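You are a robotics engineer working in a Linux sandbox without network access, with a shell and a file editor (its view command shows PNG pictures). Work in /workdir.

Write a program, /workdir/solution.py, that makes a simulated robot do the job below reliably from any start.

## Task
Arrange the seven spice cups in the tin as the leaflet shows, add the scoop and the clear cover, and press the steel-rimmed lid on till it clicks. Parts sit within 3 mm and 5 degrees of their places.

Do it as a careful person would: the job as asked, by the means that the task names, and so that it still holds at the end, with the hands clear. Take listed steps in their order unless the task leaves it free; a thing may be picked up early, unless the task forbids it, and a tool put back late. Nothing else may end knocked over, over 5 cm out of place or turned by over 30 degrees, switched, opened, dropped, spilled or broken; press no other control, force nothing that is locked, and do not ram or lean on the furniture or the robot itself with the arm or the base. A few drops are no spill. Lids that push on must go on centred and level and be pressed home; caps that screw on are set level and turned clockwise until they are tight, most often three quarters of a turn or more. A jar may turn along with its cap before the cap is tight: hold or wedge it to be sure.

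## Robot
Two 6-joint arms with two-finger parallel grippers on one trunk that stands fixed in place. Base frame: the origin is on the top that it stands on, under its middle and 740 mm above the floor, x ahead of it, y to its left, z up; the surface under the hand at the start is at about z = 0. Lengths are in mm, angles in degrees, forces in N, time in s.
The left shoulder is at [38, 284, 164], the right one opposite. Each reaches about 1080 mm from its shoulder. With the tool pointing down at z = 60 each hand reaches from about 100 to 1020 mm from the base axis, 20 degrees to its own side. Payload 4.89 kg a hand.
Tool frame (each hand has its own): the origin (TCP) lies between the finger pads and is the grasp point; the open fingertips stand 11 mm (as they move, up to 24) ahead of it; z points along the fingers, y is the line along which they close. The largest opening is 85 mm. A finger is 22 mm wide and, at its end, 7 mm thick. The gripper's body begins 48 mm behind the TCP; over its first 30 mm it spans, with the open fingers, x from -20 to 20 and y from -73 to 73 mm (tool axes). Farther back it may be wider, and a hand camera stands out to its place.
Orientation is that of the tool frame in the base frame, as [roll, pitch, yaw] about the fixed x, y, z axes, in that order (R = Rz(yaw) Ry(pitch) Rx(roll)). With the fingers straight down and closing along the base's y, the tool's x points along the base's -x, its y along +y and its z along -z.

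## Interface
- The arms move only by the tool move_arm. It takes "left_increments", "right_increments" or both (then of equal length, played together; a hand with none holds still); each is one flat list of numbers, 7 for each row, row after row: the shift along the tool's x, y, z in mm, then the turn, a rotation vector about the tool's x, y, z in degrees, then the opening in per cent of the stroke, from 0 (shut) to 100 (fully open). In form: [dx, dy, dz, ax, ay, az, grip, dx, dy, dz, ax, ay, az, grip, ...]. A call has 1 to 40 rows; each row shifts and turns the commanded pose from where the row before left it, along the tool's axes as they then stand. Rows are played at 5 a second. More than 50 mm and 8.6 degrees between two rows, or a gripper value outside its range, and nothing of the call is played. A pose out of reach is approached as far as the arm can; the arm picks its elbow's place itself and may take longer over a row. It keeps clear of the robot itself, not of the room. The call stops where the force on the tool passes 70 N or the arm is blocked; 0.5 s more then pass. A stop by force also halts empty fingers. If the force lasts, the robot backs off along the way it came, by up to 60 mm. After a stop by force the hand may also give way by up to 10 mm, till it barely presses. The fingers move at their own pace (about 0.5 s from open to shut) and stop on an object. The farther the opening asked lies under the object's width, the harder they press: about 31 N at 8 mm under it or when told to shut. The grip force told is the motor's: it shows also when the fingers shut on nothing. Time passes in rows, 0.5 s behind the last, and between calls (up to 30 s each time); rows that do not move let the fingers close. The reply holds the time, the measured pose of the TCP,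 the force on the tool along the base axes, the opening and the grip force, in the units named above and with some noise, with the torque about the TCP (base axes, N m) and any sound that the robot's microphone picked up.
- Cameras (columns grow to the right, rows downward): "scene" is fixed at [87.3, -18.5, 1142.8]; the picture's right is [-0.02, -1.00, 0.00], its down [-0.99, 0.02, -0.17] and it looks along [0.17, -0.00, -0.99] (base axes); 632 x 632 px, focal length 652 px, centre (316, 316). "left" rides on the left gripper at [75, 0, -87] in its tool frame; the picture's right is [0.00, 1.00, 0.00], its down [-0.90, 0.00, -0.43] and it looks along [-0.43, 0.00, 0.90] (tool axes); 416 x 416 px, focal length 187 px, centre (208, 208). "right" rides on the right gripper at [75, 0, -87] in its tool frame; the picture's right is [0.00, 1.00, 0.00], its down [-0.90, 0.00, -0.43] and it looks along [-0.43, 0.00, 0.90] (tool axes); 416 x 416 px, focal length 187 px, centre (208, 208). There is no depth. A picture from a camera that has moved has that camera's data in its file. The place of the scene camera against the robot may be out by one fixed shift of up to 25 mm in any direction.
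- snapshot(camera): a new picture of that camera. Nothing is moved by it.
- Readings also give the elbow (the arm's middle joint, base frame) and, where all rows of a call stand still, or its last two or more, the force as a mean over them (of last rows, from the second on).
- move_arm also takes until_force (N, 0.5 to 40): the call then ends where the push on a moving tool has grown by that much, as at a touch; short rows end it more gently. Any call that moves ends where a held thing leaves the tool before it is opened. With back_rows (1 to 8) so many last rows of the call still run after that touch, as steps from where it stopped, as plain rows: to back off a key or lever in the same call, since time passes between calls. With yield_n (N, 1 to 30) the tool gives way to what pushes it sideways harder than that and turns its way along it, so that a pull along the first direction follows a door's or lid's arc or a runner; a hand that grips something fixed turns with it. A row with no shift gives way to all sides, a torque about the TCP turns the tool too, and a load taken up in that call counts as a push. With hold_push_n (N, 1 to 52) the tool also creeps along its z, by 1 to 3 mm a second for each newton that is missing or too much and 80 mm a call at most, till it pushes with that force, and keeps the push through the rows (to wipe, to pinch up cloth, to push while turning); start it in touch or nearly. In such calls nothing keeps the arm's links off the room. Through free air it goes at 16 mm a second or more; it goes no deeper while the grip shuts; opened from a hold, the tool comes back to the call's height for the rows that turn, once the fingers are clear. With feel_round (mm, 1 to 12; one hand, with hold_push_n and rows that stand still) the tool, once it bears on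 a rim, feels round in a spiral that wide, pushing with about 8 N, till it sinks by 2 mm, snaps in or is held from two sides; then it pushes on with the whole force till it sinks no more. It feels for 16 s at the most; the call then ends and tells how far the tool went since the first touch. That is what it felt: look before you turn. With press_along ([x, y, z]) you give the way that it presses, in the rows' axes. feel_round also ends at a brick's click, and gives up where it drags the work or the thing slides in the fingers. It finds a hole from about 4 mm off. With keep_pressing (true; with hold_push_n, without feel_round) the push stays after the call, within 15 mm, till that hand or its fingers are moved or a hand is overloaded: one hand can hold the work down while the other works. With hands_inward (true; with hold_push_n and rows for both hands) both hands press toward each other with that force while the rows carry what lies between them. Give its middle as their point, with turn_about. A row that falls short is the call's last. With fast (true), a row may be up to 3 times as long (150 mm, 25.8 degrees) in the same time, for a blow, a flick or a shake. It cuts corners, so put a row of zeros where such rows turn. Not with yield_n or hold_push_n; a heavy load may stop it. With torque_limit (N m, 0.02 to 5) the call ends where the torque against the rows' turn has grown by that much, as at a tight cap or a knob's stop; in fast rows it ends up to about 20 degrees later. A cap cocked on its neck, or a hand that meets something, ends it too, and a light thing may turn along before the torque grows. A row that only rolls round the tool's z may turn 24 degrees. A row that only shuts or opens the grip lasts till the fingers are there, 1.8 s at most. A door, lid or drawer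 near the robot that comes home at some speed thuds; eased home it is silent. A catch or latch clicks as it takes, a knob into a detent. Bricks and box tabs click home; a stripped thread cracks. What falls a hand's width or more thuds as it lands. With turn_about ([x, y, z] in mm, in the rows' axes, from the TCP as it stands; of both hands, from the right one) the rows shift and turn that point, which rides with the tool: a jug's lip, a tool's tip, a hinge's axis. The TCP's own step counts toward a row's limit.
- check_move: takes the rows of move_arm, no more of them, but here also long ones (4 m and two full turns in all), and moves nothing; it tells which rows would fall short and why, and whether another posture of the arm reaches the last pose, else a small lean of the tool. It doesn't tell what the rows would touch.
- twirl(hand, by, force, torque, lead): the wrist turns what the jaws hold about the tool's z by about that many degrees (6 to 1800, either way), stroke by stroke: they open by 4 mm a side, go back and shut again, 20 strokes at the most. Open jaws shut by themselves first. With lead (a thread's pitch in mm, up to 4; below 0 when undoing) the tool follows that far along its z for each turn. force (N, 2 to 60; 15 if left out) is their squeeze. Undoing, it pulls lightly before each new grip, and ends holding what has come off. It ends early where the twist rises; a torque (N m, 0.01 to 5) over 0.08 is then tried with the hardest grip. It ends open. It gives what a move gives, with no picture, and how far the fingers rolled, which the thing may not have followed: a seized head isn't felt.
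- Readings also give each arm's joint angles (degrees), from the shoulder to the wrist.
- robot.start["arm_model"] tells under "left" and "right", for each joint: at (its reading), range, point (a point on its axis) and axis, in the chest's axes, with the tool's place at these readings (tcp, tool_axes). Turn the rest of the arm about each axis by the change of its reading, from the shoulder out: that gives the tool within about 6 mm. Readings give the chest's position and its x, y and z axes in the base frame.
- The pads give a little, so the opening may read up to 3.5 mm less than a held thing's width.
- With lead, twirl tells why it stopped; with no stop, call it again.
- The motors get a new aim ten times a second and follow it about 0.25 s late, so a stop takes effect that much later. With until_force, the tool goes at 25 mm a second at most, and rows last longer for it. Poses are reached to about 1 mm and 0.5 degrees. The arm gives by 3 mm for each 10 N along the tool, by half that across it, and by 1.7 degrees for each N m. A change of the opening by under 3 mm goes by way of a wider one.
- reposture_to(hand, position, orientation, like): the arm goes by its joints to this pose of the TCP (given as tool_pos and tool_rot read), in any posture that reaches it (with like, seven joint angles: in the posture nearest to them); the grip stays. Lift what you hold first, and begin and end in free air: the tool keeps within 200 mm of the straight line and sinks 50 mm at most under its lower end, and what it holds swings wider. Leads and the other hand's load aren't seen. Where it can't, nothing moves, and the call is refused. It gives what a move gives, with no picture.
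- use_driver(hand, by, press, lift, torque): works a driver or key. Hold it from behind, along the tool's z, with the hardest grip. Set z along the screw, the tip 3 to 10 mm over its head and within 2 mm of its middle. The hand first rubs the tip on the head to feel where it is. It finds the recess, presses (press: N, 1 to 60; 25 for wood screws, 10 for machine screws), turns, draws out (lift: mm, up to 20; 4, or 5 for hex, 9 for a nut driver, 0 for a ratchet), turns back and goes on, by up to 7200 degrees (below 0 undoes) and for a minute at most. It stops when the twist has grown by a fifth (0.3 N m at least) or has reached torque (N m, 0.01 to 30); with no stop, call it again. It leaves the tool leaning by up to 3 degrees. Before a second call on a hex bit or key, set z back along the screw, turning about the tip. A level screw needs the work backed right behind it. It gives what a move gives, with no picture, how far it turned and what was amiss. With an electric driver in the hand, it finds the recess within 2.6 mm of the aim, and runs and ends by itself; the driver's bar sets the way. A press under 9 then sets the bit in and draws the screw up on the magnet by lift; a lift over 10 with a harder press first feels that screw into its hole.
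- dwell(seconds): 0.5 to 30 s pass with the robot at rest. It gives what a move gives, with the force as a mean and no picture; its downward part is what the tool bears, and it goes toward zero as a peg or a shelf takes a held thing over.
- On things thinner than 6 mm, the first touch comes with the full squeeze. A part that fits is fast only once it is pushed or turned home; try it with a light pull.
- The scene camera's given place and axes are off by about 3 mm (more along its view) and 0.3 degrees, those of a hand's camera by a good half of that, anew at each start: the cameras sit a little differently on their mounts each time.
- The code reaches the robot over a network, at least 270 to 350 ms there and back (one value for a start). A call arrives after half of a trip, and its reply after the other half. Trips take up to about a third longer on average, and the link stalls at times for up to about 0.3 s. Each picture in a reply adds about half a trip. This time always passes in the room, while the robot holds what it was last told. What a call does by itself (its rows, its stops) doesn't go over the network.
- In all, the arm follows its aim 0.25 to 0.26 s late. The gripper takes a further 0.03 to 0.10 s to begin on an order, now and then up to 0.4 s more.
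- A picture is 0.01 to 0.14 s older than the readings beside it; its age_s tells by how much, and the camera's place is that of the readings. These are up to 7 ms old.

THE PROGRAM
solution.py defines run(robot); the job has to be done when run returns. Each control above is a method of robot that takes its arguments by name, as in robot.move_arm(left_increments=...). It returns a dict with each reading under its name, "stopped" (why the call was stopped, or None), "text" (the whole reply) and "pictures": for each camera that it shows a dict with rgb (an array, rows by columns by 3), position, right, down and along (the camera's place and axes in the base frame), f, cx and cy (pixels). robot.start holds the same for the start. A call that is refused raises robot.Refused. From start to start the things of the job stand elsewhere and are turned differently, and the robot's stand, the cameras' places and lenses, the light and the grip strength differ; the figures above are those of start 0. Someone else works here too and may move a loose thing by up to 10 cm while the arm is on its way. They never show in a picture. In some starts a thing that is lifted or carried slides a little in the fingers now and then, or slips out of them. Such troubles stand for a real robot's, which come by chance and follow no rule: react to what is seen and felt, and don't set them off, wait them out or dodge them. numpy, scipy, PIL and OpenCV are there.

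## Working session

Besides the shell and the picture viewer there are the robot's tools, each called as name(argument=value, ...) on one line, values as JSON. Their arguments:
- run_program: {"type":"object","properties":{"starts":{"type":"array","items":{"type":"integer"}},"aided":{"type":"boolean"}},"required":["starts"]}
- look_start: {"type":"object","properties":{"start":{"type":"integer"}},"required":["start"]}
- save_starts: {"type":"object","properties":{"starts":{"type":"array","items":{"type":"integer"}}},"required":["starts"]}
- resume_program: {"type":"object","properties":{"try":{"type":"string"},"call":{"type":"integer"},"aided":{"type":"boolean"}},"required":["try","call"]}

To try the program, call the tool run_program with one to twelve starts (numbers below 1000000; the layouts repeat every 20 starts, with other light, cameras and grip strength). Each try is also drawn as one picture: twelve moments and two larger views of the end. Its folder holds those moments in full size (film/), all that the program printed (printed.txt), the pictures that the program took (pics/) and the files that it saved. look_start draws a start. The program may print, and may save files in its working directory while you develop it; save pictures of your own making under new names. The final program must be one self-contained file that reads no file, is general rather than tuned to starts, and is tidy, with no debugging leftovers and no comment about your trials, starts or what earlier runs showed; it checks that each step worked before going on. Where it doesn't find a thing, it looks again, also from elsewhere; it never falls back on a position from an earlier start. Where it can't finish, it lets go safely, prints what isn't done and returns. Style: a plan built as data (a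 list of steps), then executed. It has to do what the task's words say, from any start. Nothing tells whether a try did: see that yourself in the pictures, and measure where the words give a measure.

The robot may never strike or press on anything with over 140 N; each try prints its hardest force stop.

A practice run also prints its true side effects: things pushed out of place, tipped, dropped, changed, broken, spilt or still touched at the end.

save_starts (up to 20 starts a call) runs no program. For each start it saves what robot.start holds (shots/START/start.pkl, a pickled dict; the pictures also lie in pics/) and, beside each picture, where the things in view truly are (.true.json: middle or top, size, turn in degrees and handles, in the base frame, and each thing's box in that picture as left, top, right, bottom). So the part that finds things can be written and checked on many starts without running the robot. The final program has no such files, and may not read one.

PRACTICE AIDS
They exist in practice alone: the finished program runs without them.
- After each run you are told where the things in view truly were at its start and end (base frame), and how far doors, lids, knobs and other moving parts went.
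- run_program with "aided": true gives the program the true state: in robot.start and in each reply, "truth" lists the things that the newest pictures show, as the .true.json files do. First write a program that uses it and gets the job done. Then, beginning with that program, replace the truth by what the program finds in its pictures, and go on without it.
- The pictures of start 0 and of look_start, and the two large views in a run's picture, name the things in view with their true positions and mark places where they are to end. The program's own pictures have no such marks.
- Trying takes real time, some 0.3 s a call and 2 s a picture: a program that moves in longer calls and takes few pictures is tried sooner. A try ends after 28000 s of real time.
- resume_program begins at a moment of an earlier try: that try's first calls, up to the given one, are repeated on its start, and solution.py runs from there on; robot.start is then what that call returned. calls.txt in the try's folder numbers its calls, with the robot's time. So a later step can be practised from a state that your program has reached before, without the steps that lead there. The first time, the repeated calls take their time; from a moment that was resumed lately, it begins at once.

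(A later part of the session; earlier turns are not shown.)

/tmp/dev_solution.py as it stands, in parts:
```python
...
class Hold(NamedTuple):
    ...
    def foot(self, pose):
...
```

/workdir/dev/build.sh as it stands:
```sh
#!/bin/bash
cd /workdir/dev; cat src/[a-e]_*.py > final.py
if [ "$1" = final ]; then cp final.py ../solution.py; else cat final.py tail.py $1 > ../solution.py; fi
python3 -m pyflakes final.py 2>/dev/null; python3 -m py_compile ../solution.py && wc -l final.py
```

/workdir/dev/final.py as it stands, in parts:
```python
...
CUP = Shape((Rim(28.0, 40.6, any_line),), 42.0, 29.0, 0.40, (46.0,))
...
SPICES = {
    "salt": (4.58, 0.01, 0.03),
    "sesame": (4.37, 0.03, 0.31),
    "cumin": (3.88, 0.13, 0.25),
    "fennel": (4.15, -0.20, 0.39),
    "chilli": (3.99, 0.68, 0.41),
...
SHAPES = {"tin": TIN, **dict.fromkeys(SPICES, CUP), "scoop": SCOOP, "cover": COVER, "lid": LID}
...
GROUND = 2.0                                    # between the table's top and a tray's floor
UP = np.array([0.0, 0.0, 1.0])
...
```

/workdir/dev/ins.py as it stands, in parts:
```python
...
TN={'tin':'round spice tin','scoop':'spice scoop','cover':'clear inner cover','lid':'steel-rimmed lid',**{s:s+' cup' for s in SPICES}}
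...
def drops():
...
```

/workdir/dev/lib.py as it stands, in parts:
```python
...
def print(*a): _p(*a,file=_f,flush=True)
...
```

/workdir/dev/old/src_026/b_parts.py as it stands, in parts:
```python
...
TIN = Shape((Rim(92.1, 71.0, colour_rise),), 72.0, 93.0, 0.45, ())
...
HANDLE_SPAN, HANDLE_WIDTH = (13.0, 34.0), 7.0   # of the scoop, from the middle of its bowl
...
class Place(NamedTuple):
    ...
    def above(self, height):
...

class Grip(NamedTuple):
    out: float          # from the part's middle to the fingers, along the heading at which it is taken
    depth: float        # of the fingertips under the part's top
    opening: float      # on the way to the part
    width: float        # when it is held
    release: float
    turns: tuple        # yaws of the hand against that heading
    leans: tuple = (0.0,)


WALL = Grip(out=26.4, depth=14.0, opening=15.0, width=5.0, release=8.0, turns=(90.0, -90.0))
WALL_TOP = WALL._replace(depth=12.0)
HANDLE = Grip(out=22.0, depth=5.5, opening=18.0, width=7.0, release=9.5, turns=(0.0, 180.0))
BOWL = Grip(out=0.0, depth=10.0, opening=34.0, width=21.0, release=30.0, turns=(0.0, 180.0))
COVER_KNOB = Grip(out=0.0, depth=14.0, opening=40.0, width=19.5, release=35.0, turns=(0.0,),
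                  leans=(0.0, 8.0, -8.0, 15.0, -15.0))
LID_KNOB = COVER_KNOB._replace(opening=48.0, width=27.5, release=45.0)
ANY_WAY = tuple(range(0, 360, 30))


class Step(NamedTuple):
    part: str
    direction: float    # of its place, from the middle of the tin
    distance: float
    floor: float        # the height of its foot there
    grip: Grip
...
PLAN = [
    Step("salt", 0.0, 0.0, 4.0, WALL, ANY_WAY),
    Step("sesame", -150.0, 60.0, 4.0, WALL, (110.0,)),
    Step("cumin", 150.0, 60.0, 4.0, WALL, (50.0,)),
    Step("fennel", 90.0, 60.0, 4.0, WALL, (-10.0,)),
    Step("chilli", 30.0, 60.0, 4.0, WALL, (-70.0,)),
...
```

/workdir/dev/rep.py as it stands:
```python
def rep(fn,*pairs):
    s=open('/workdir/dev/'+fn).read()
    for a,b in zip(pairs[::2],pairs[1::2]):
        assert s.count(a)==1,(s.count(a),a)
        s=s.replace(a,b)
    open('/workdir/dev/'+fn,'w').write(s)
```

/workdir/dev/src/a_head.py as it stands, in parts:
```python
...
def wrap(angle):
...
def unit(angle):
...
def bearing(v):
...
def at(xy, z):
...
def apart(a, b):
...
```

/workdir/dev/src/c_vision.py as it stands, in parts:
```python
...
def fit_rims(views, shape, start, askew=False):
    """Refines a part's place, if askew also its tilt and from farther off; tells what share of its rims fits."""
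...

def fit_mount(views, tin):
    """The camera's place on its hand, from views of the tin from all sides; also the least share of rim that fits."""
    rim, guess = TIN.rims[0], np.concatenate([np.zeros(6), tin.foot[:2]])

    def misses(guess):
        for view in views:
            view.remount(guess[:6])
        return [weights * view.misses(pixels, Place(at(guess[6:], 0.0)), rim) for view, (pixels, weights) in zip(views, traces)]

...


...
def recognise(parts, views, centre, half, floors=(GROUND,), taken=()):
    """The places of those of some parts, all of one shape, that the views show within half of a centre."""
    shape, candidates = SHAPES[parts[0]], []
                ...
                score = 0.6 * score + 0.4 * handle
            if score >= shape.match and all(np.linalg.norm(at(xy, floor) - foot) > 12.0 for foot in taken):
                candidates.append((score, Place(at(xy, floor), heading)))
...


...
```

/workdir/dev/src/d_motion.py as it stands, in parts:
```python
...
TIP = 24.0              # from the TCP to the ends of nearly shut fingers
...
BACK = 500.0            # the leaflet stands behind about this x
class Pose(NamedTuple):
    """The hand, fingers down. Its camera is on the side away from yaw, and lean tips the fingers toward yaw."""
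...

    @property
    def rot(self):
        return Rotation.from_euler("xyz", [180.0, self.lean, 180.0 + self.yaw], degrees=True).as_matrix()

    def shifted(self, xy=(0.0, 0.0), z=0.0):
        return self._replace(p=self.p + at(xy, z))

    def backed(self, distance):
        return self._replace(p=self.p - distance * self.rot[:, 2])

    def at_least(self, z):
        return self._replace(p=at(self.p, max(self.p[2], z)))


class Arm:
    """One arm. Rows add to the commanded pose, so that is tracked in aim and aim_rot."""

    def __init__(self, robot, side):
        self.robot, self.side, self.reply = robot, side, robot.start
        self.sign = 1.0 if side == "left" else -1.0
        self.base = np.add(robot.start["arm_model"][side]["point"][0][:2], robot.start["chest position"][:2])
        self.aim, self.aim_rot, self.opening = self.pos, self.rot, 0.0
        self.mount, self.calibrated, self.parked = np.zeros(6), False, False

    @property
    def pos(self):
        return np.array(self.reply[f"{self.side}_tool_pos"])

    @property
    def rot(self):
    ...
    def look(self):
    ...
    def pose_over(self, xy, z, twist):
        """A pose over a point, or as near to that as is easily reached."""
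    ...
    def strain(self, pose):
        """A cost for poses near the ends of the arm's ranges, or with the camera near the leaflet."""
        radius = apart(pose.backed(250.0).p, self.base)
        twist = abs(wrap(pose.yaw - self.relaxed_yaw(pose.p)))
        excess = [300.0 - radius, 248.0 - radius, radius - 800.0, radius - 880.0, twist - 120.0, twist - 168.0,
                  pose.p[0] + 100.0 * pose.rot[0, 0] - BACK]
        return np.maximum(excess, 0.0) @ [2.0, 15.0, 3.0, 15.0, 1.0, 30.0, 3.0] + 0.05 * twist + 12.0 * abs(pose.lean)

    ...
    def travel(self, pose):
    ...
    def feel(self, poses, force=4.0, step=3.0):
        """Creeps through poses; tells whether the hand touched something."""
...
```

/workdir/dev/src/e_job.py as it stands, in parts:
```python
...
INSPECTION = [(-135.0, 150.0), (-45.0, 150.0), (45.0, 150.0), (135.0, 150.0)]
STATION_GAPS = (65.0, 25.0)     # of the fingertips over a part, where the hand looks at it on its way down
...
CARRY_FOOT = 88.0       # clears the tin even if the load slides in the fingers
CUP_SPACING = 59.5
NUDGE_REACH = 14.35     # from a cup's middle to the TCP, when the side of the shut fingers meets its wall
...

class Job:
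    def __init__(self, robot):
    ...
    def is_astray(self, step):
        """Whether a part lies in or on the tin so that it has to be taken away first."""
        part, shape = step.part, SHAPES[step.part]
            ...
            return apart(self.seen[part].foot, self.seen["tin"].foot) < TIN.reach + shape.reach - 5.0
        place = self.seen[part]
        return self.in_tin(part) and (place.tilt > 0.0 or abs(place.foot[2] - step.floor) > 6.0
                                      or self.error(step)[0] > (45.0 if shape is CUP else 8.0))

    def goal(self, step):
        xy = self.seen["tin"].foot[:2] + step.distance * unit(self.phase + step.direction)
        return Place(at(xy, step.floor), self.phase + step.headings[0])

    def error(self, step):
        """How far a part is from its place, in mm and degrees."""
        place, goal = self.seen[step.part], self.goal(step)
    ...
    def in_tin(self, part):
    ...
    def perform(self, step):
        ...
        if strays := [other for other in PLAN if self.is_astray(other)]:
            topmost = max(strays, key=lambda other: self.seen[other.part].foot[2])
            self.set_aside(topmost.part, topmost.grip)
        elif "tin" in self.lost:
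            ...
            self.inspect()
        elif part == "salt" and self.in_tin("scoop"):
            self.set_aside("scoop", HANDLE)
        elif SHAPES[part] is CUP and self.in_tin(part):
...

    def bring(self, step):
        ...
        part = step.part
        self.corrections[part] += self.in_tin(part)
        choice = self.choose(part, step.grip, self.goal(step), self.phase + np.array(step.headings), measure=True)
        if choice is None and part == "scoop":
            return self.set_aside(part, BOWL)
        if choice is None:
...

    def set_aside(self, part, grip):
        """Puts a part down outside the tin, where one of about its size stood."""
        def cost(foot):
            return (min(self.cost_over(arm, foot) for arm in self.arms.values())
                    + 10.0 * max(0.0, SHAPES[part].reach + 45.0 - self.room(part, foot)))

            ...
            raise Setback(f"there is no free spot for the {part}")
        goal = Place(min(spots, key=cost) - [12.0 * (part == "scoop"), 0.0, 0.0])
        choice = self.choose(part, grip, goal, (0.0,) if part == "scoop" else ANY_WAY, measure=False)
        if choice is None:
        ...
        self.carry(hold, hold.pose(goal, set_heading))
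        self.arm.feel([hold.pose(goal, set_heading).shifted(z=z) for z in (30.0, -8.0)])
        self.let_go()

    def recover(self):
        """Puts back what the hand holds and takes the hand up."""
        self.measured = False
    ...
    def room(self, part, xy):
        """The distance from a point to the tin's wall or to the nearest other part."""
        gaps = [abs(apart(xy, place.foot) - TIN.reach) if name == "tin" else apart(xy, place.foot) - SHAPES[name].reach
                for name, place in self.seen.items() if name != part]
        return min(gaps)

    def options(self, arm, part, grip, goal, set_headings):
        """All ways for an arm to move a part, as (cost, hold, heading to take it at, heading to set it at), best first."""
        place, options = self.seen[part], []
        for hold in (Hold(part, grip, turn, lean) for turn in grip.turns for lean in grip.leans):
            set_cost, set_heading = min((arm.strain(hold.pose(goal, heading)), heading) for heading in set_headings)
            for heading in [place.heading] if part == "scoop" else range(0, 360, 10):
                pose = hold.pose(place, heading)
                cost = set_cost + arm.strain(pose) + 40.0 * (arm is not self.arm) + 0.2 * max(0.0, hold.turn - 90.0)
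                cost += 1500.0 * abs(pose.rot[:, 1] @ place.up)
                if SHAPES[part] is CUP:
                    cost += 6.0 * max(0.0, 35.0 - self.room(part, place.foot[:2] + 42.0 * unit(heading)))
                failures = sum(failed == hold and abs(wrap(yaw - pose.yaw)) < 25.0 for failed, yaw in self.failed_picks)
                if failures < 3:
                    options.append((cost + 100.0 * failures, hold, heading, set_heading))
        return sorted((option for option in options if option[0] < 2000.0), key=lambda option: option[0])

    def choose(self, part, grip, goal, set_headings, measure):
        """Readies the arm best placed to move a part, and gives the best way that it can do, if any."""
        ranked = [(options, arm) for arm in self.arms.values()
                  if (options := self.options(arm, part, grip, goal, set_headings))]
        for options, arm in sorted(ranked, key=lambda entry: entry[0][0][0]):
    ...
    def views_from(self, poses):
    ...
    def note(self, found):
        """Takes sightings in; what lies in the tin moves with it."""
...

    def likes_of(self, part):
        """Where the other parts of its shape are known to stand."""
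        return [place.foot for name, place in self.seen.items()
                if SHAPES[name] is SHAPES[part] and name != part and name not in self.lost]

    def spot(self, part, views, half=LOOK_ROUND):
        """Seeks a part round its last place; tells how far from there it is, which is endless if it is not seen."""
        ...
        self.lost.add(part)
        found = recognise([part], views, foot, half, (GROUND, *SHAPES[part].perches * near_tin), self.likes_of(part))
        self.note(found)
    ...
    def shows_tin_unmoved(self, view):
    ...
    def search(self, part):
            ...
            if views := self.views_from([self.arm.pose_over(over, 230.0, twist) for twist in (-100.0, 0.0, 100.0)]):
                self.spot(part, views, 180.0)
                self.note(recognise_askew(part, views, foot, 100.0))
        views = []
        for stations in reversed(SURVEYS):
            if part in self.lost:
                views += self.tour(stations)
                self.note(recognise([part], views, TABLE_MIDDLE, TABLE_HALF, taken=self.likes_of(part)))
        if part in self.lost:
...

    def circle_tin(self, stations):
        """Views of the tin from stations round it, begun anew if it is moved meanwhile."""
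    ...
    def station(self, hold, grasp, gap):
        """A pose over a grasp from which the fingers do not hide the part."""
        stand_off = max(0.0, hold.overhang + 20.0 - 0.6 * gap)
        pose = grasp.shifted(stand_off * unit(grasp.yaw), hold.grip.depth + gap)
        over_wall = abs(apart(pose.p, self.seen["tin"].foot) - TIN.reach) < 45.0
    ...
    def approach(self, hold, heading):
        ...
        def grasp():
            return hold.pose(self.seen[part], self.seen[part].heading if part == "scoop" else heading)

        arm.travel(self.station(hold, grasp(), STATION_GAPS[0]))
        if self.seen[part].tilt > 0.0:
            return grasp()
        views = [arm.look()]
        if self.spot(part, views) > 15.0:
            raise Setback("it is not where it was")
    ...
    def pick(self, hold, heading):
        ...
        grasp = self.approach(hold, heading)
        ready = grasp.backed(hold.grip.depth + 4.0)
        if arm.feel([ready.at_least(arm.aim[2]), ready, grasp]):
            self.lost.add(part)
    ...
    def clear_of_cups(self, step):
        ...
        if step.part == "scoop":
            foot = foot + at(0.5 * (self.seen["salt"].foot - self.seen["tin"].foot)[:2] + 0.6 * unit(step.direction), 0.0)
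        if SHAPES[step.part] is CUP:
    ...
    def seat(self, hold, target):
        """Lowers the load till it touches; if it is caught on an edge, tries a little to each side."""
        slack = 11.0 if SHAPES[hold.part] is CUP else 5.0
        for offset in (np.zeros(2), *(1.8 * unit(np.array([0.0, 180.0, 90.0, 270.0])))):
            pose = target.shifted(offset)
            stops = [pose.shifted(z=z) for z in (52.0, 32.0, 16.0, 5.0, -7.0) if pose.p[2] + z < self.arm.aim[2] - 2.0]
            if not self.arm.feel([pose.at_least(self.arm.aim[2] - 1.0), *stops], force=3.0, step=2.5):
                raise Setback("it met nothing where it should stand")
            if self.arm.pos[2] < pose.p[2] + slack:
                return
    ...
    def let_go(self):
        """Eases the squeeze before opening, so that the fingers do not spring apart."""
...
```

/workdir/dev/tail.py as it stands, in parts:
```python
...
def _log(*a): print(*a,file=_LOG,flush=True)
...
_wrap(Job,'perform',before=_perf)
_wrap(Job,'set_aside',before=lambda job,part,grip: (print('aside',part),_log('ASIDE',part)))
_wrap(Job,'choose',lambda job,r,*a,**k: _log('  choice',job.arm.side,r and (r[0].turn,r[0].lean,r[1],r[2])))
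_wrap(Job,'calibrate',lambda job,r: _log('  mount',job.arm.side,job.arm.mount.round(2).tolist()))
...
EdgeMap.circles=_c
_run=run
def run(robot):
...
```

```bash
kill -- -$(cat /tmp/bash_jobs.1000/76b3ecb12dbe/pid) 2>/dev/null; cd /workdir/dev; python3 - <<'E'
from rep import rep
rep('src/c_vision.py','''all(np.linalg.norm(at(xy, floor) - foot) > 12.0 for foot in taken):''','''all(apart(xy, foot) > CUP.reach or abs(floor - foot[2]) > 12.0 for foot in taken):''',
'''    """The places of those of some parts, all of one shape, that the views show within half of a centre."""''','''    """The places of some parts of one shape that stand level within half of a centre, where no cup has taken the spot."""''')
E
cat > /tmp/d.py <<'E'
exec(open('/workdir/dev/ins.py').read())
for k,(s,i,n,V,T) in enumerate(drops()):
    sh=SHAPES[n]; t=T[TN[n]]; c=np.array(t['centre'])
    taken=[np.array(T[TN[m]]['centre'])-21*UP for m in SPICES if m!=n and TN[m] in T]
    centre=np.mean([v.origin for v in V],0); near=apart(centre,T[TN['tin']]['centre'])<123
    f=recognise([n],V,centre,180,(GROUND,*sh.perches*near),taken)
    if not f:
        if t['tilt']<5: print(k,n,'MISSED',t['tilt'])
        continue
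    p,share=fit_rims(V,sh,f[n],True)
    print(k,n[:5],'t',t['tilt'],'off',round(apart(f[n].foot,c)),'z',round(f[n].foot[2],1),t['foot_top_z'][0],'| tilt',round(p.tilt,1),'z',round(p.foot[2],1),round(share,2))
E
python3 /tmp/d.py
```

```text
1 fenne t 14 off 1 z 46.4 59.0 | tilt 14.1 z 67.8 0.8
3 scoop t 0 off 12 z 28.3 28.0 | tilt 29.6 z 26.9 0.63
5 salt t 64 off 211 z 4.3 -11.0 | tilt 13.5 z 9.2 0.4
6 chill t 0 off 0 z 4.9 4.0 | tilt 3.8 z 4.9 0.67
7 turme t 7 off 2 z 44.6 42.0 | tilt 6.3 z 45.8 0.75
9 lid t 2 off 1 z 75.9 71.0 | tilt 2.0 z 75.6 0.77
10 cumin t 0 off 1 z 2.2 4.0 | tilt 3.9 z 2.4 0.65
11 fenne t 21 off 7 z 3.3 -5.0 | tilt 19.9 z 9.4 0.75
14 salt t 90 off 232 z -3.9 -9.0 | tilt 23.3 z 10.9 0.41
16 fenne t 22 off 3 z 47.1 56.0 | tilt 21.5 z 68.6 0.72
21 cover t 24 off 240 z -2.1 -12.0 | tilt 5.7 z 9.5 0.14
23 salt t 0 off 1 z 4.7 4.0 | tilt 1.3 z 4.5 0.82
25 musta t 35 off 6 z 39.1 44.0 | tilt 4.9 z 39.2 0.55
27 scoop t 0 off 12 z 28.9 28.0 | tilt 6.1 z 29.4 0.84
28 cover t 0 off 1 z 72.5 72.0 | tilt 0.5 z 72.3 0.7
30 salt t 69 off 107 z 45.1 -3.0 | tilt 22.3 z 46.2 0.39
31 sesam t 0 off 1 z 5.4 4.0 | tilt 2.6 z 5.4 0.71
37 turme t 46 off 8 z 42.5 41.0 | tilt 11.5 z 36.8 0.54
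38 scoop t 0 off 13 z 0.2 0.0 | tilt 2.1 z 0.3 0.86
39 cover t 6 off 0 z 5.6 2.0 | tilt 5.6 z 12.3 0.84
41 salt t 90 off 295 z 0.3 -5.0 | tilt 4.7 z 11.5 0.3
43 chill t 31 off 13 z 54.4 31.0 | tilt 31.2 z 51.8 0.89
47 lid t 13 off 5 z 62.4 34.0 | tilt 12.9 z 63.3 0.73
48 salt t 0 off 2 z -0.1 0.0 | tilt 0.6 z -0.1 0.58
49 sesam t 0 off 1 z 5.4 4.0 | tilt 0.6 z 5.4 0.63
50 cumin t 0 off 1 z 4.5 4.0 | tilt 1.8 z 4.5 0.67
54 lid t 12 off 4 z 58.7 32.0 | tilt 11.9 z 58.5 0.78
55 salt t 0 off 1 z 4.3 4.0 | tilt 1.0 z 4.3 0.82
56 sesam t 0 off 1 z 4.6 4.0 | tilt 1.2 z 4.9 0.64
57 fenne t 14 off 4 z 11.5 4.0 | tilt 12.6 z 13.2 0.81
60 cover t 0 off 1 z 72.3 72.0 | tilt 0.2 z 72.3 0.82
62 sesam t 0 off 0 z 3.5 4.0 | tilt 0.5 z 3.5 0.74
63 fenne t 12 off 3 z 7.5 1.0 | tilt 12.7 z 10.1 0.8
65 lid t 8 off 3 z 67.8 49.0 | tilt 7.7 z 68.1 0.58
69 musta t 20 off 3 z 57.1 56.0 | tilt 24.0 z 67.8 0.76
71 cover t 4 off 2 z 6.8 4.0 | tilt 3.9 z 8.9 0.8
```

```bash
cd /workdir/dev; python3 - <<'E'
from rep import rep
s=open('src/b_parts.py').read()
a=s.index('class Grip(NamedTuple):'); b=s.index('ANY_WAY =')
s=s[:a]+'''class Grip(NamedTuple):
    out: float          # from the part's axis to the pinch, along the heading at which it is taken
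    under: float        # from the part's top down to the pinch
    past: float         # from the pinch on to the fingertips
    opening: float      # on the way to the part
    width: float        # when it is held
    release: float
    turns: tuple        # yaws of the hand against that heading
    leans: tuple = (0.0,)           # of the hand against the part's axis
    seating: tuple = (-7.0, 5.0)    # the lowest and the highest that it is let go at, from its place


WALL = Grip(out=26.4, under=7.0, past=7.0, opening=15.0, width=5.0, release=8.0, turns=(90.0, -90.0), seating=(-7.0, 11.0))
WALL_TOP = WALL._replace(under=5.0)
BODY = Grip(out=0.0, under=18.0, past=14.0, opening=69.0, width=57.0, release=69.0, turns=(180.0,),
            leans=(0.0, -15.0, -30.0, -45.0, -60.0, -75.0, -90.0))
# Only the thin ends of the fingers fit into a cup beside the scoop, so it is let go just over the salt.
HANDLE = Grip(out=22.0, under=1.5, past=3.0, opening=18.0, width=7.0, release=9.5, turns=(0.0, 180.0), seating=(2.5, 8.5))
BOWL = Grip(out=0.0, under=5.0, past=5.0, opening=34.0, width=21.0, release=30.0, turns=(0.0, 180.0))
BOWL_TOP = BOWL._replace(out=8.5, under=1.5, past=2.0, opening=26.0)
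BOWL_FOOT = BOWL._replace(under=15.0, past=7.0, turns=(180.0,), leans=(-60.0, -75.0, -90.0))
COVER_KNOB = Grip(out=0.0, under=6.5, past=6.5, opening=40.0, width=19.5, release=35.0, turns=(0.0,),
                  leans=(0.0, 8.0, -8.0, 15.0, -15.0))
LID_KNOB = COVER_KNOB._replace(under=7.5, opening=48.0, width=27.5, release=45.0)
'''+s[b:]
open('src/b_parts.py','w').write(s)

rep('src/d_motion.py','''        radius = apart(pose.backed(250.0).p, self.base)
''','''        wrist = pose.backed(250.0).p
        radius = apart(wrist, self.base)
''','''                  pose.p[0] + 100.0 * pose.rot[0, 0] - BACK]''','''                  max(pose.p[0] + 100.0 * pose.rot[0, 0], wrist[0]) - BACK]''',
'''or with the camera near the leaflet''','''or with the camera or the wrist near the leaflet''')

s=open('src/e_job.py').read()
a=s.index('    @property\n    def rise(self):'); b=s.index('class Job:')
s=s[:a]+'''    @property
    def depth(self):
        return self.grip.under + self.grip.past

    @property
    def rise(self):
        """The height of the TCP over the foot of the upright part."""
        return self.pose(Place(np.zeros(3)), 0.0).p[2]

    @property
    def overhang(self):
        """How much of the part the camera has to see behind the TCP."""
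        if self.part != "scoop":
            return 12.0
        return self.grip.out + HANDLE_SPAN[0] if self.turn else HANDLE_SPAN[1] - self.grip.out

    def pose(self, place, heading):
        yaw = heading + self.turn
        lean = self.lean - np.degrees(np.arctan2(place.up[:2] @ unit(yaw), place.up[2]))
        pinch = place.above(SHAPES[self.part].height - self.grip.under) + at(self.grip.out * unit(heading), 0.0)
        return Pose(pinch, yaw, max(lean, -STEEPEST)).backed(TIP - self.grip.past)

    def place(self, pose):
        heading, pinch = pose.yaw - self.turn, pose.backed(self.grip.past - TIP).p
        return Place(pinch - at(self.grip.out * unit(heading), SHAPES[self.part].height - self.grip.under), heading)


'''+s[b:]
open('src/e_job.py','w').write(s)
rep('src/e_job.py',
'''CUP_SPACING = 59.5''','''STEEPEST = 65.0         # lean of the hand; a fallen part that is raised so far rights itself
CUP_SPACING = 59.5''',
'''        """Whether a part lies in or on the tin so that it has to be taken away first."""''','''        """Whether a part has fallen over, or lies in or on the tin so that it has to be taken away first."""''',
'''        return self.in_tin(part) and (place.tilt > 0.0 or abs(place.foot[2] - step.floor) > 6.0
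                                      or self.error(step)[0] > (45.0 if shape is CUP else 8.0))''',
'''        misplaced = abs(place.foot[2] - step.floor) > 6.0 or self.error(step)[0] > (45.0 if shape is CUP else 8.0)
        return place.tilt > 0.0 or self.in_tin(part) and misplaced''',
'''            topmost = max(strays, key=lambda other: self.seen[other.part].foot[2])
            self.set_aside(topmost.part, topmost.grip)''','''            self.set_aside(max(strays, key=lambda other: self.seen[other.part].foot[2]))''',
'''        elif part == "salt" and self.in_tin("scoop"):
            self.set_aside("scoop", HANDLE)''','''        elif part in ("salt", "scoop") and self.in_tin("scoop"):
            self.corrections["scoop"] += part == "scoop"
            self.set_aside(next(other for other in PLAN if other.part == "scoop"))''',
'''        self.corrections[part] += self.in_tin(part)
        choice = self.choose(part, step.grip, self.goal(step)''','''        choice = self.choose(part, [step.grip], self.goal(step)''',
'''            return self.set_aside(part, BOWL)''','''            return self.set_aside(step)''',
'''    def set_aside(self, part, grip):
        """Puts a part down outside the tin, where one of about its size stood."""
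        def cost(foot):''','''    def set_aside(self, step):
        """Stands a part upright outside the tin, where one of about its size stood."""
        part, tilted = step.part, self.seen[step.part].tilt > 0.0
        if part == "scoop":
            grips = [BOWL, BOWL_FOOT] if tilted else [BOWL_TOP, HANDLE] if self.in_tin(part) else [BOWL]
        else:
            grips = [BODY] if tilted and SHAPES[part] is CUP else [step.grip]

        def cost(foot):''',
'''max(0.0, SHAPES[part].reach + 45.0 - self.room(part, foot))''','''max(0.0, SHAPES[part].reach + 45.0 + 40.0 * tilted - self.room(part, foot))''',
'''        goal = Place(min(spots, key=cost) - [12.0 * (part == "scoop"), 0.0, 0.0])
        choice = self.choose(part, grip, goal, (0.0,) if part == "scoop" else ANY_WAY, measure=False)''',
'''        goal = Place(min(spots, key=cost))
        choice = self.choose(part, grips, goal, (0.0,) if part == "scoop" and not tilted else ANY_WAY, measure=False)''',
'''        self.arm.feel([hold.pose(goal, set_heading).shifted(z=z) for z in (30.0, -8.0)])
        self.let_go()
''','''        self.arm.feel([hold.pose(goal, set_heading).shifted(z=z) for z in (30.0, -8.0)])
        self.let_go()
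        if tilted:
            self.lost.add(part)
''',
'''        """The distance from a point to the tin's wall or to the nearest other part."""
        gaps = [abs(apart(xy, place.foot) - TIN.reach) if name == "tin" else apart(xy, place.foot) - SHAPES[name].reach
                for name, place in self.seen.items() if name != part]
        return min(gaps)

    def options(self, arm, part, grip, goal, set_headings):''','''        """The distance from a point to the nearest other part; inside the tin or a cup, to its wall."""
        gaps = {name: apart(xy, place.foot) - SHAPES[name].reach for name, place in self.seen.items() if name != part}
        return min(abs(gap) if SHAPES[name] in (TIN, CUP) else gap for name, gap in gaps.items())

    def cost_of(self, arm, hold, pose):
        """The arm's strain at a pose, and the lack of room for its fingers and, when it leans, for its body."""
        fingers = [pose.p + side * (hold.grip.opening + 15.0) * pose.rot[:, 1] for side in (-0.5, 0.5)]
        body = [pose.backed(distance).p for distance in (70.0, 140.0) if abs(pose.lean) > 35.0]
        return arm.strain(pose) + 6.0 * (max(0.0, 35.0 - min(self.room(hold.part, p) for p in fingers))
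                                         + sum(max(0.0, 70.0 - self.room(hold.part, p)) for p in body))

    def options(self, arm, part, grips, goal, set_headings):''',
'''        for hold in (Hold(part, grip, turn, lean) for turn in grip.turns for lean in grip.leans):
            set_cost, set_heading = min((arm.strain(hold.pose(goal, heading)), heading) for heading in set_headings)
            for heading in [place.heading] if part == "scoop" else range(0, 360, 10):
                pose = hold.pose(place, heading)
                cost = set_cost + arm.strain(pose) + 40.0 * (arm is not self.arm) + 0.2 * max(0.0, hold.turn - 90.0)
                cost += 1500.0 * abs(pose.rot[:, 1] @ place.up)
                if SHAPES[part] is CUP:
                    cost += 6.0 * max(0.0, 35.0 - self.room(part, place.foot[:2] + 42.0 * unit(heading)))
                failures = sum(failed == hold and abs(wrap(yaw - pose.yaw)) < 25.0 for failed, yaw in self.failed_picks)
                if failures < 3:
                    options.append((cost + 100.0 * failures, hold, heading, set_heading))
''','''        headings = [place.heading] if part == "scoop" and not place.tilt else bearing(place.up) + np.arange(0.0, 360.0, 10.0)
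        for hold in (Hold(part, grip, turn, lean) for grip in grips for turn in grip.turns for lean in grip.leans):
            set_cost, set_heading = min((self.cost_of(arm, hold, hold.pose(goal, heading)), heading) for heading in set_headings)
            for heading in headings:
                pose = hold.pose(place, heading)
                failures = sum(failed == hold and abs(wrap(yaw - pose.yaw)) < 25.0 for failed, yaw in self.failed_picks)
                if failures < 3 and abs(pose.lean) < 40.0:
                    cost = (set_cost + self.cost_of(arm, hold, pose) + 12.0 * abs(pose.lean) + 100.0 * failures
                            + 1500.0 * abs(pose.rot[:, 1] @ place.up) + 40.0 * (arm is not self.arm))
                    options.append((cost, hold, heading, set_heading))
''','''if option[0] < 2000.0''','''if option[0] < 3000.0''',
'''    def choose(self, part, grip, goal, set_headings, measure):''','''    def choose(self, part, grips, goal, set_headings, measure):''',
'''self.options(arm, part, grip, goal, set_headings))]''','''self.options(arm, part, grips, goal, set_headings))]''',
'''    def likes_of(self, part):
        """Where the other parts of its shape are known to stand."""
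        return [place.foot for name, place in self.seen.items()
                if SHAPES[name] is SHAPES[part] and name != part and name not in self.lost]
''','''    def cups_besides(self, part):
        return [self.seen[spice].foot for spice in SPICES if spice != part and spice not in self.lost]
''','''* near_tin), self.likes_of(part))''','''* near_tin), self.cups_besides(part))''','''taken=self.likes_of(part)''','''taken=self.cups_besides(part)''',
'''                self.spot(part, views, 180.0)
                self.note(recognise_askew(part, views, foot, 100.0))
''','''                self.spot(part, views, 180.0)
                if part != "tin" and (part in self.lost or not stands_level(views, SHAPES[part], self.seen[part])):
                    self.seek_askew(part, views, foot)
''',
'''    def circle_tin(self, stations):''','''    def seek_askew(self, part, views, last):
        """Looks at a part that may have fallen over from all sides, first round its last place, then round the best guess."""
        shape, place = SHAPES[part], Place(last)
        for half in (170.0, 30.0):
            poses = [self.arm.pose_over(place.foot, 175.0, twist) for twist, _ in INSPECTION]
            poses = [pose.shifted(-60.0 * unit(pose.yaw)) for pose in poses]
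            views = views + self.views_from([pose._replace(lean=25.0) for pose in poses if self.arm.strain(pose) < 200.0])
            place, score = recognise_askew(shape, views, place.foot, half, self.cups_besides(part))
        if score < 0.3:
            self.seen[part] = Place(last)
            self.lost.add(part)
        elif not shape.bottom:
            self.note({part: fit_rims(views, shape, place, askew=True)[0]})
        else:
            self.note({part: place})
            if place.tilt < 15.0 and self.spot(part, views, 15.0) == np.inf:
                self.note({part: place})

    def circle_tin(self, stations):''',
'''unit(grasp.yaw), hold.grip.depth + gap)''','''unit(grasp.yaw), hold.depth + gap)''',
'''            return hold.pose(self.seen[part], self.seen[part].heading if part == "scoop" else heading)

        arm.travel(self.station(hold, grasp(), STATION_GAPS[0]))
        if self.seen[part].tilt > 0.0:
            return grasp()
        views = [arm.look()]
''','''            place = self.seen[part]
            return hold.pose(place, place.heading if part == "scoop" and not place.tilt else heading)

        arm.travel(self.station(hold, grasp(), STATION_GAPS[0]))
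        if self.seen[part].tilt > 0.0:
            return grasp()
        views = [arm.look()]
        if self.measured and self.in_tin(part) and self.shows_tin_unmoved(views[0]):
            return grasp()
''',
'''        ready = grasp.backed(hold.grip.depth + 4.0)
        if arm.feel([ready.at_least(arm.aim[2]), ready, grasp]):''','''        ready = grasp.backed(hold.depth + 4.0)
        if arm.feel([ready.at_least(arm.aim[2]), ready, grasp]) and arm.pos[2] > grasp.p[2] + 0.3 * hold.depth:''',
'''        slack = 11.0 if SHAPES[hold.part] is CUP else 5.0
''','''        lowest, highest = hold.grip.seating
''','''(52.0, 32.0, 16.0, 5.0, -7.0)''','''(52.0, 32.0, 16.0, lowest + 10.0, lowest)''',
'''force=3.0, step=2.5):
                raise''','''force=3.0, step=2.5) and lowest < 0.0:
                raise''','''pose.p[2] + slack:''','''pose.p[2] + highest:''',
''' + 0.6 * unit(step.direction), 0.0)''',''', 0.0)''')
rep('src/c_vision.py','''def fit_mount(views, tin):''','''def stands_level(views, shape, place):
    place, share = fit_rims(views, shape, place, askew=True)
    return share > 0.56 and np.radians(place.tilt) * shape.rims[0].radius < 2.3


def fit_mount(views, tin):''')
rep('tail.py','''before=lambda job,part,grip: (print('aside',part),_log('ASIDE',part)))''','''before=lambda job,step: (print('aside',step.part),_log('ASIDE',step.part,job.seen[step.part])))''',
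'''r and (r[0].turn,r[0].lean,r[1],r[2])''','''r and np.array([r[0].grip.out,r[0].turn,r[0].lean,r[1],r[2]])''',
'''_run=run''','''_ask=recognise_askew
def recognise_askew(shape,views,centre,half,taken):
    t0=_time.process_time(); p,s=_ask(shape,views,centre,half,taken)
    near=min((t for t in _S['truth'].values()),key=lambda t:np.linalg.norm(p.above(shape.height/2)-t['centre']))
    _log('    askew',len(views),half,f'score {s:.2f} tilt {p.tilt:.0f} {bearing(p.up):.0f}',p.foot,'|',near['name'],p.above(shape.height/2)-near['centre'],near.get('tilt'),f'{_time.process_time()-t0:.0f}s'); return p,s
_run=run''')
E
cat > x_drops.py <<'E'

# ======== test: let things fall on the way, and go on with the real program
_rng=None; _drops=Counter(); _P=dict(cup=.4,scoop=.9,cover=.35,lid=.5)
_carry=Job.carry
def _dropping(job,hold,target):
    global _rng
    if _rng is None: _rng=np.random.default_rng(int(abs(job.robot.start['right_tool_pos'][0]*977+job.robot.start['left_tool_pos'][1]*131)))
    part=hold.part; arm=job.arm
    if _sys._getframe(1).f_code.co_name!='bring' or _drops[part]: return _carry(job,hold,target)
    _drops[part]=1
    if _rng.random()>_P.get(part,_P['cup']): return _carry(job,hold,target)
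    f=arm.follow
    def follow(poses,step=45.):
        if len(poses)!=12: return f(poses,step)
        way=[arm.pose]+poses; togo=_rng.uniform(15,120) if SHAPES[part] is CUP else _rng.uniform(20,200)
        L=np.cumsum([0]+[apart(hold.place(a).foot,hold.place(b).foot) for a,b in zip(way,way[1:])]); s=max(1,L[-1]-togo); k=int(np.searchsorted(L,s)); u=(s-L[k-1])/(L[k]-L[k-1])
        mid=Pose(way[k-1].p+u*(way[k].p-way[k-1].p),way[k-1].yaw+u*wrap(way[k].yaw-way[k-1].yaw),way[k].lean)
        f(way[1:k]+[mid]); arm.grip(hold.grip.opening+5); arm.grip(0.); _log('DROP',part,round(togo)); print('DROP',part)
    arm.follow=follow
    try: return _carry(job,hold,target)
    finally: del arm.follow
Job.carry=_dropping
E
./build.sh x_drops.py; grep -n "def clear_of_cups" -A5 src/e_job.py
```

```text
1204 final.py
485:    def clear_of_cups(self, step):
486-        """A step's place, shifted a little away from the walls of cups that crowd it."""
487-        foot = self.goal(step).foot
488-        if step.part == "scoop":
489-            foot = foot + at(0.5 * (self.seen["salt"].foot - self.seen["tin"].foot)[:2], 0.0)
490-        if SHAPES[step.part] is CUP:
```

run_program(starts=[1,3,5,8], aided=true)

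```text
start 1: the program ran to its end; ended at 1687 s after 882 calls; force stops 0; side effects: none; picture: runs/027_start1/film.png
truly, at the start (base frame, mm): round spice tin middle [388.0, 0.0, 36.0], turned -98.0 degrees; salt cup middle [449.0, 176.0, 25.0], turned 90.0 degrees; turmeric cup middle [271.0, 265.0, 25.0], turned 90.0 degrees; mustard seed cup middle [346.0, 181.0, 25.0], turned 45.0 degrees; chilli cup middle [232.0, 31.0, 21.0], turned -75.0 degrees; fennel cup middle [271.0, 354.0, 25.0], turned 90.0 degrees; cumin cup middle [449.0, 265.0, 25.0], turned 90.0 degrees; sesame cup middle [360.0, 354.0, 25.0], turned 90.0 degrees; spice scoop middle [162.0, 120.0, 8.0], turned -115.0 degrees; clear inner cover middle [294.0, -232.0, 15.0], turned 89.0 degrees; steel-rimmed lid middle [502.0, -237.0, 23.0], turned 89.0 degrees; spice tin leaflet middle [651.0, 141.0, 133.0], turned -90.0 degrees; yellow dishcloth middle [490.0, 556.0, 18.0]; long maroon tray middle [402.0, -235.0, 7.0], turned -91.0 degrees; square blue tray middle [360.0, 265.0, 7.0], turned -90.0 degrees; red checked cloth middle [302.0, 570.0, 24.0]
truly, at the end (base frame, mm): round spice tin middle [388.0, -1.0, 36.0], turned -97.0 degrees; salt cup middle [387.0, -3.0, 25.0], turned 87.0 degrees; turmeric cup middle [387.0, -61.0, 25.0], turned -132.0 degrees; mustard seed cup middle [439.0, -30.0, 25.0], turned -41.0 degrees; chilli cup middle [440.0, 29.0, 25.0], turned -96.0 degrees; fennel cup middle [387.0, 59.0, 25.0], turned 99.0 degrees; cumin cup middle [335.0, 29.0, 25.0], turned -2.0 degrees; sesame cup middle [336.0, -31.0, 25.0], turned -52.0 degrees; spice scoop middle [387.0, -2.0, 36.0], turned -90.0 degrees; clear inner cover middle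 [388.0, -1.0, 57.0], turned 168.0 degrees; steel-rimmed lid middle [388.0, -1.0, 79.0], turned 93.0 degrees; spice tin leaflet middle [651.0, 141.0, 133.0], turned -90.0 degrees; long maroon tray middle [402.0, -235.0, 7.0], turned -91.0 degrees; square blue tray middle [360.0, 265.0, 7.0], turned -90.0 degrees
DROP fennel
fennel: it is no longer in the fingers
nudge salt 5.0
nudge fennel 14.2
nudge sesame 1.6
nudge chilli 2.7
DROP turmeric
turmeric: it is no longer in the fingers
aside turmeric
DROP scoop
scoop: it is no longer in the fingers
aside scoop
nudge salt 1.7
DROP lid
lid: it is no longer in the fingers
aside lid
The tin is filled and its lid has clicked home.

start 3: the program ran to its end; ended at 1756 s after 990 calls; force stops 0; side effects: none; picture: runs/027_start3/film.png
truly, at the start (base frame, mm): round spice tin middle [437.0, -1.0, 36.0], turned -173.0 degrees; salt cup middle [449.0, 176.0, 25.0], turned 90.0 degrees; turmeric cup middle [365.0, 241.0, 25.0], turned 39.0 degrees; mustard seed cup middle [449.0, 354.0, 25.0], turned 90.0 degrees; chilli cup middle [271.0, 176.0, 25.0], turned 90.0 degrees; fennel cup middle [282.0, 67.0, 21.0], turned -62.0 degrees; cumin cup middle [449.0, 265.0, 25.0], turned 90.0 degrees; sesame cup middle [360.0, 354.0, 25.0], turned 90.0 degrees; spice scoop middle [197.0, 124.0, 8.0], turned 42.0 degrees; clear inner cover middle [281.0, -263.0, 15.0], turned 85.0 degrees; steel-rimmed lid middle [488.0, -282.0, 23.0], turned 85.0 degrees; spice tin leaflet middle [650.0, 110.0, 133.0], turned -90.0 degrees; long maroon tray middle [388.0, -273.0, 7.0], turned -95.0 degrees; square blue tray middle [360.0, 265.0, 7.0], turned -90.0 degrees; yellow dishcloth middle [490.0, 556.0, 18.0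]; stone mortar middle [700.0, -440.0, 45.0], turned -90.0 degrees
truly, at the end (base frame, mm): round spice tin middle [436.0, -3.0, 36.0], turned -174.0 degrees; salt cup middle [437.0, -4.0, 25.0], turned 62.0 degrees; turmeric cup middle [435.0, -64.0, 25.0], turned -108.0 degrees; mustard seed cup middle [488.0, -34.0, 25.0], turned 24.0 degrees; chilli cup middle [488.0, 27.0, 25.0], turned 53.0 degrees; fennel cup middle [436.0, 56.0, 25.0], turned -31.0 degrees; cumin cup middle [384.0, 27.0, 25.0], turned -54.0 degrees; sesame cup middle [384.0, -33.0, 25.0], turned -55.0 degrees; spice scoop middle [384.0, 84.0, 8.0], turned 17.0 degrees; clear inner cover middle [281.0, -263.0, 15.0], turned 85.0 degrees; steel-rimmed lid middle [488.0, -282.0, 23.0], turned 85.0 degrees; spice tin leaflet middle [650.0, 110.0, 133.0], turned -90.0 degrees; long maroon tray middle [388.0, -273.0, 7.0], turned -95.0 degrees; square blue tray middle [360.0, 265.0, 7.0], turned -90.0 degrees
salt: it is not where it was
DROP salt
salt: it is no longer in the fingers
nudge salt 31.2
nudge salt 2.4
DROP cumin
cumin: it is no longer in the fingers
nudge cumin 2.1
DROP mustard seed
mustard seed: it is no longer in the fingers
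aside mustard seed
DROP turmeric
turmeric: it is no longer in the fingers
aside turmeric
nudge cumin 2.3
nudge fennel 2.3
nudge turmeric 1.7
DROP scoop
scoop: it is no longer in the fingers
scoop: the fingers met something on the way down
scoop: the fingers met something on the way down
scoop: the fingers met something on the way down
scoop: the fingers met something on the way down
scoop: the fingers met something on the way down
scoop: the fingers met something on the way down
Not done: scoop, cover, lid

start 5: the program ran to its end; ended at 1744 s after 784 calls; force stops 5, the hardest at 86 N; side effects: spices leaflet is still touched; picture: runs/027_start5/film.png
truly, at the start (base frame, mm): round spice tin middle [375.0, 41.0, 36.0], turned -92.0 degrees; salt cup middle [449.0, 226.0, 25.0], turned 90.0 degrees; turmeric cup middle [161.0, 11.0, 21.0], turned -92.0 degrees; mustard seed cup middle [449.0, 404.0, 25.0], turned 90.0 degrees; chilli cup middle [344.0, 281.0, 25.0], turned -12.0 degrees; fennel cup middle [271.0, 404.0, 25.0], turned 90.0 degrees; cumin cup middle [449.0, 315.0, 25.0], turned 90.0 degrees; sesame cup middle [360.0, 404.0, 25.0], turned 90.0 degrees; spice scoop middle [141.0, 161.0, 8.0], turned 131.0 degrees; clear inner cover middle [298.0, -197.0, 15.0], turned 90.0 degrees; steel-rimmed lid middle [506.0, -197.0, 23.0], turned 90.0 degrees; spice tin leaflet middle [638.0, 195.0, 133.0], turned -90.0 degrees; yellow dishcloth middle [490.0, 606.0, 18.0]; square blue tray middle [360.0, 315.0, 7.0], turned -90.0 degrees; long maroon tray middle [406.0, -197.0, 7.0], turned -90.0 degrees; stone mortar middle [700.0, -390.0, 45.0], turned -90.0 degrees
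truly, at the end (base frame, mm): round spice tin middle [375.0, 41.0, 36.0], turned -92.0 degrees; salt cup middle [376.0, 40.0, 25.0], turned 72.0 degrees; turmeric cup middle [161.0, 11.0, 21.0], turned -92.0 degrees; mustard seed cup middle [517.0, 182.0, 28.0], turned -173.0 degrees; chilli cup middle [428.0, 69.0, 25.0], turned -49.0 degrees; fennel cup middle [376.0, 102.0, 25.0], turned 176.0 degrees; cumin cup middle [324.0, 71.0, 25.0], turned -145.0 degrees; sesame cup middle [322.0, 11.0, 25.0], turned 110.0 degrees; spice scoop middle [141.0, 161.0, 8.0], turned 131.0 degrees; clear inner cover middle [298.0, -197.0, 15.0], turned 90.0 degrees; steel-rimmed lid middle [506.0, -197.0, 23.0], turned 90.0 degrees; spice tin leaflet middle [712.0, 143.0, 137.0], turned -90.0 degrees
nudge salt 1.8
DROP cumin
cumin: it is no longer in the fingers
aside cumin
nudge chilli 1.6
DROP mustard seed
mustard seed: it is no longer in the fingers
aside mustard seed
mustard seed: the fingers met something on the way down
aside mustard seed
mustard seed: the fingers met something on the way down
aside mustard seed
mustard seed: the fingers met something on the way down
aside mustard seed
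mustard seed: the fingers met something on the way down
aside mustard seed
mustard seed: the fingers met something on the way down
aside mustard seed
mustard seed: the fingers met something on the way down
aside mustard seed
mustard seed: the fingers met something on the way down
aside mustard seed
mustard seed: the fingers met something on the way down
aside mustard seed
mustard seed: stopped in row 16 (left hand): the force on the tool passed its limit at 79 N (the readings are from after the stop)
aside mustard seed
mustard seed: stopped in row 8 (left hand): the force on the tool passed its limit at 83 N (the readings are from after the stop)
aside mustard seed
mustard seed: stopped in row 7 (left hand): the force on the tool passed its limit at 82 N (the readings are from after the stop)
aside mustard seed
mustard seed: stopped in row 8 (left hand): the force on the tool passed its limit at 86 N (the readings are from after the stop)
aside mustard seed
mustard seed: stopped in row 7 (left hand): the force on the tool passed its limit at 79 N (the readings are from after the stop)
Not done: mustard seed, turmeric, scoop, cover, lid

start 8: the program ran to its end; ended at 1968 s after 1142 calls; force stops 0; side effects: none; picture: runs/027_start8/film.png
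truly, at the start (base frame, mm): round spice tin middle [408.0, -48.0, 36.0], turned -93.0 degrees; salt cup middle [449.0, 126.0, 25.0], turned 90.0 degrees; turmeric cup middle [271.0, 215.0, 25.0], turned 90.0 degrees; mustard seed cup middle [449.0, 304.0, 25.0], turned 90.0 degrees; chilli cup middle [162.0, 28.0, 21.0], turned 81.0 degrees; fennel cup middle [154.0, 153.0, 21.0], turned 5.0 degrees; cumin cup middle [449.0, 215.0, 25.0], turned 90.0 degrees; sesame cup middle [360.0, 304.0, 25.0], turned 90.0 degrees; spice scoop middle [554.0, 351.0, 8.0], turned -147.0 degrees; clear inner cover middle [293.0, -293.0, 15.0], turned 89.0 degrees; steel-rimmed lid middle [501.0, -296.0, 23.0], turned 89.0 degrees; spice tin leaflet middle [619.0, 61.0, 133.0], turned -89.0 degrees; yellow dishcloth middle [490.0, 506.0, 18.0]; long maroon tray middle [401.0, -295.0, 7.0], turned -91.0 degrees
truly, at the end (base frame, mm): round spice tin middle [421.0, -51.0, 36.0], turned -96.0 degrees; salt cup middle [420.0, -52.0, 25.0], turned 82.0 degrees; turmeric cup middle [271.0, 215.0, 25.0], turned 90.0 degrees; mustard seed cup middle [449.0, 212.0, 25.0], turned 67.0 degrees; chilli cup middle [478.0, -30.0, 25.0], turned 21.0 degrees; fennel cup middle [425.0, 9.0, 25.0], turned 14.0 degrees; cumin cup middle [370.0, -18.0, 25.0], turned -10.0 degrees; sesame cup middle [366.0, -77.0, 25.0], turned 45.0 degrees; spice scoop middle [554.0, 351.0, 8.0], turned -147.0 degrees; clear inner cover middle [293.0, -293.0, 15.0], turned 89.0 degrees; steel-rimmed lid middle [501.0, -296.0, 23.0], turned 89.0 degrees; long maroon tray middle [401.0, -295.0, 7.0], turned -91.0 degrees; teal t-shirt middle [369.0, -618.0, 32.0]
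DROP fennel
fennel: it is no longer in the fingers
nudge salt 4.6
nudge fennel 1.6
DROP chilli
chilli: it is no longer in the fingers
DROP mustard seed
mustard seed: it is no longer in the fingers
aside mustard seed
mustard seed: the fingers did not close on it
aside mustard seed
mustard seed: the tin is not where it was
mustard seed: the tin was not found
mustard seed: the tin was not found
mustard seed: the tin was not found
mustard seed: the tin was not found
mustard seed: the tin was not found
mustard seed: the tin was not found
mustard seed: the tin was not found
mustard seed: the tin was not found
mustard seed: the tin was not found
mustard seed: the tin was not found
Not done: mustard seed, turmeric, scoop, cover, lid
```

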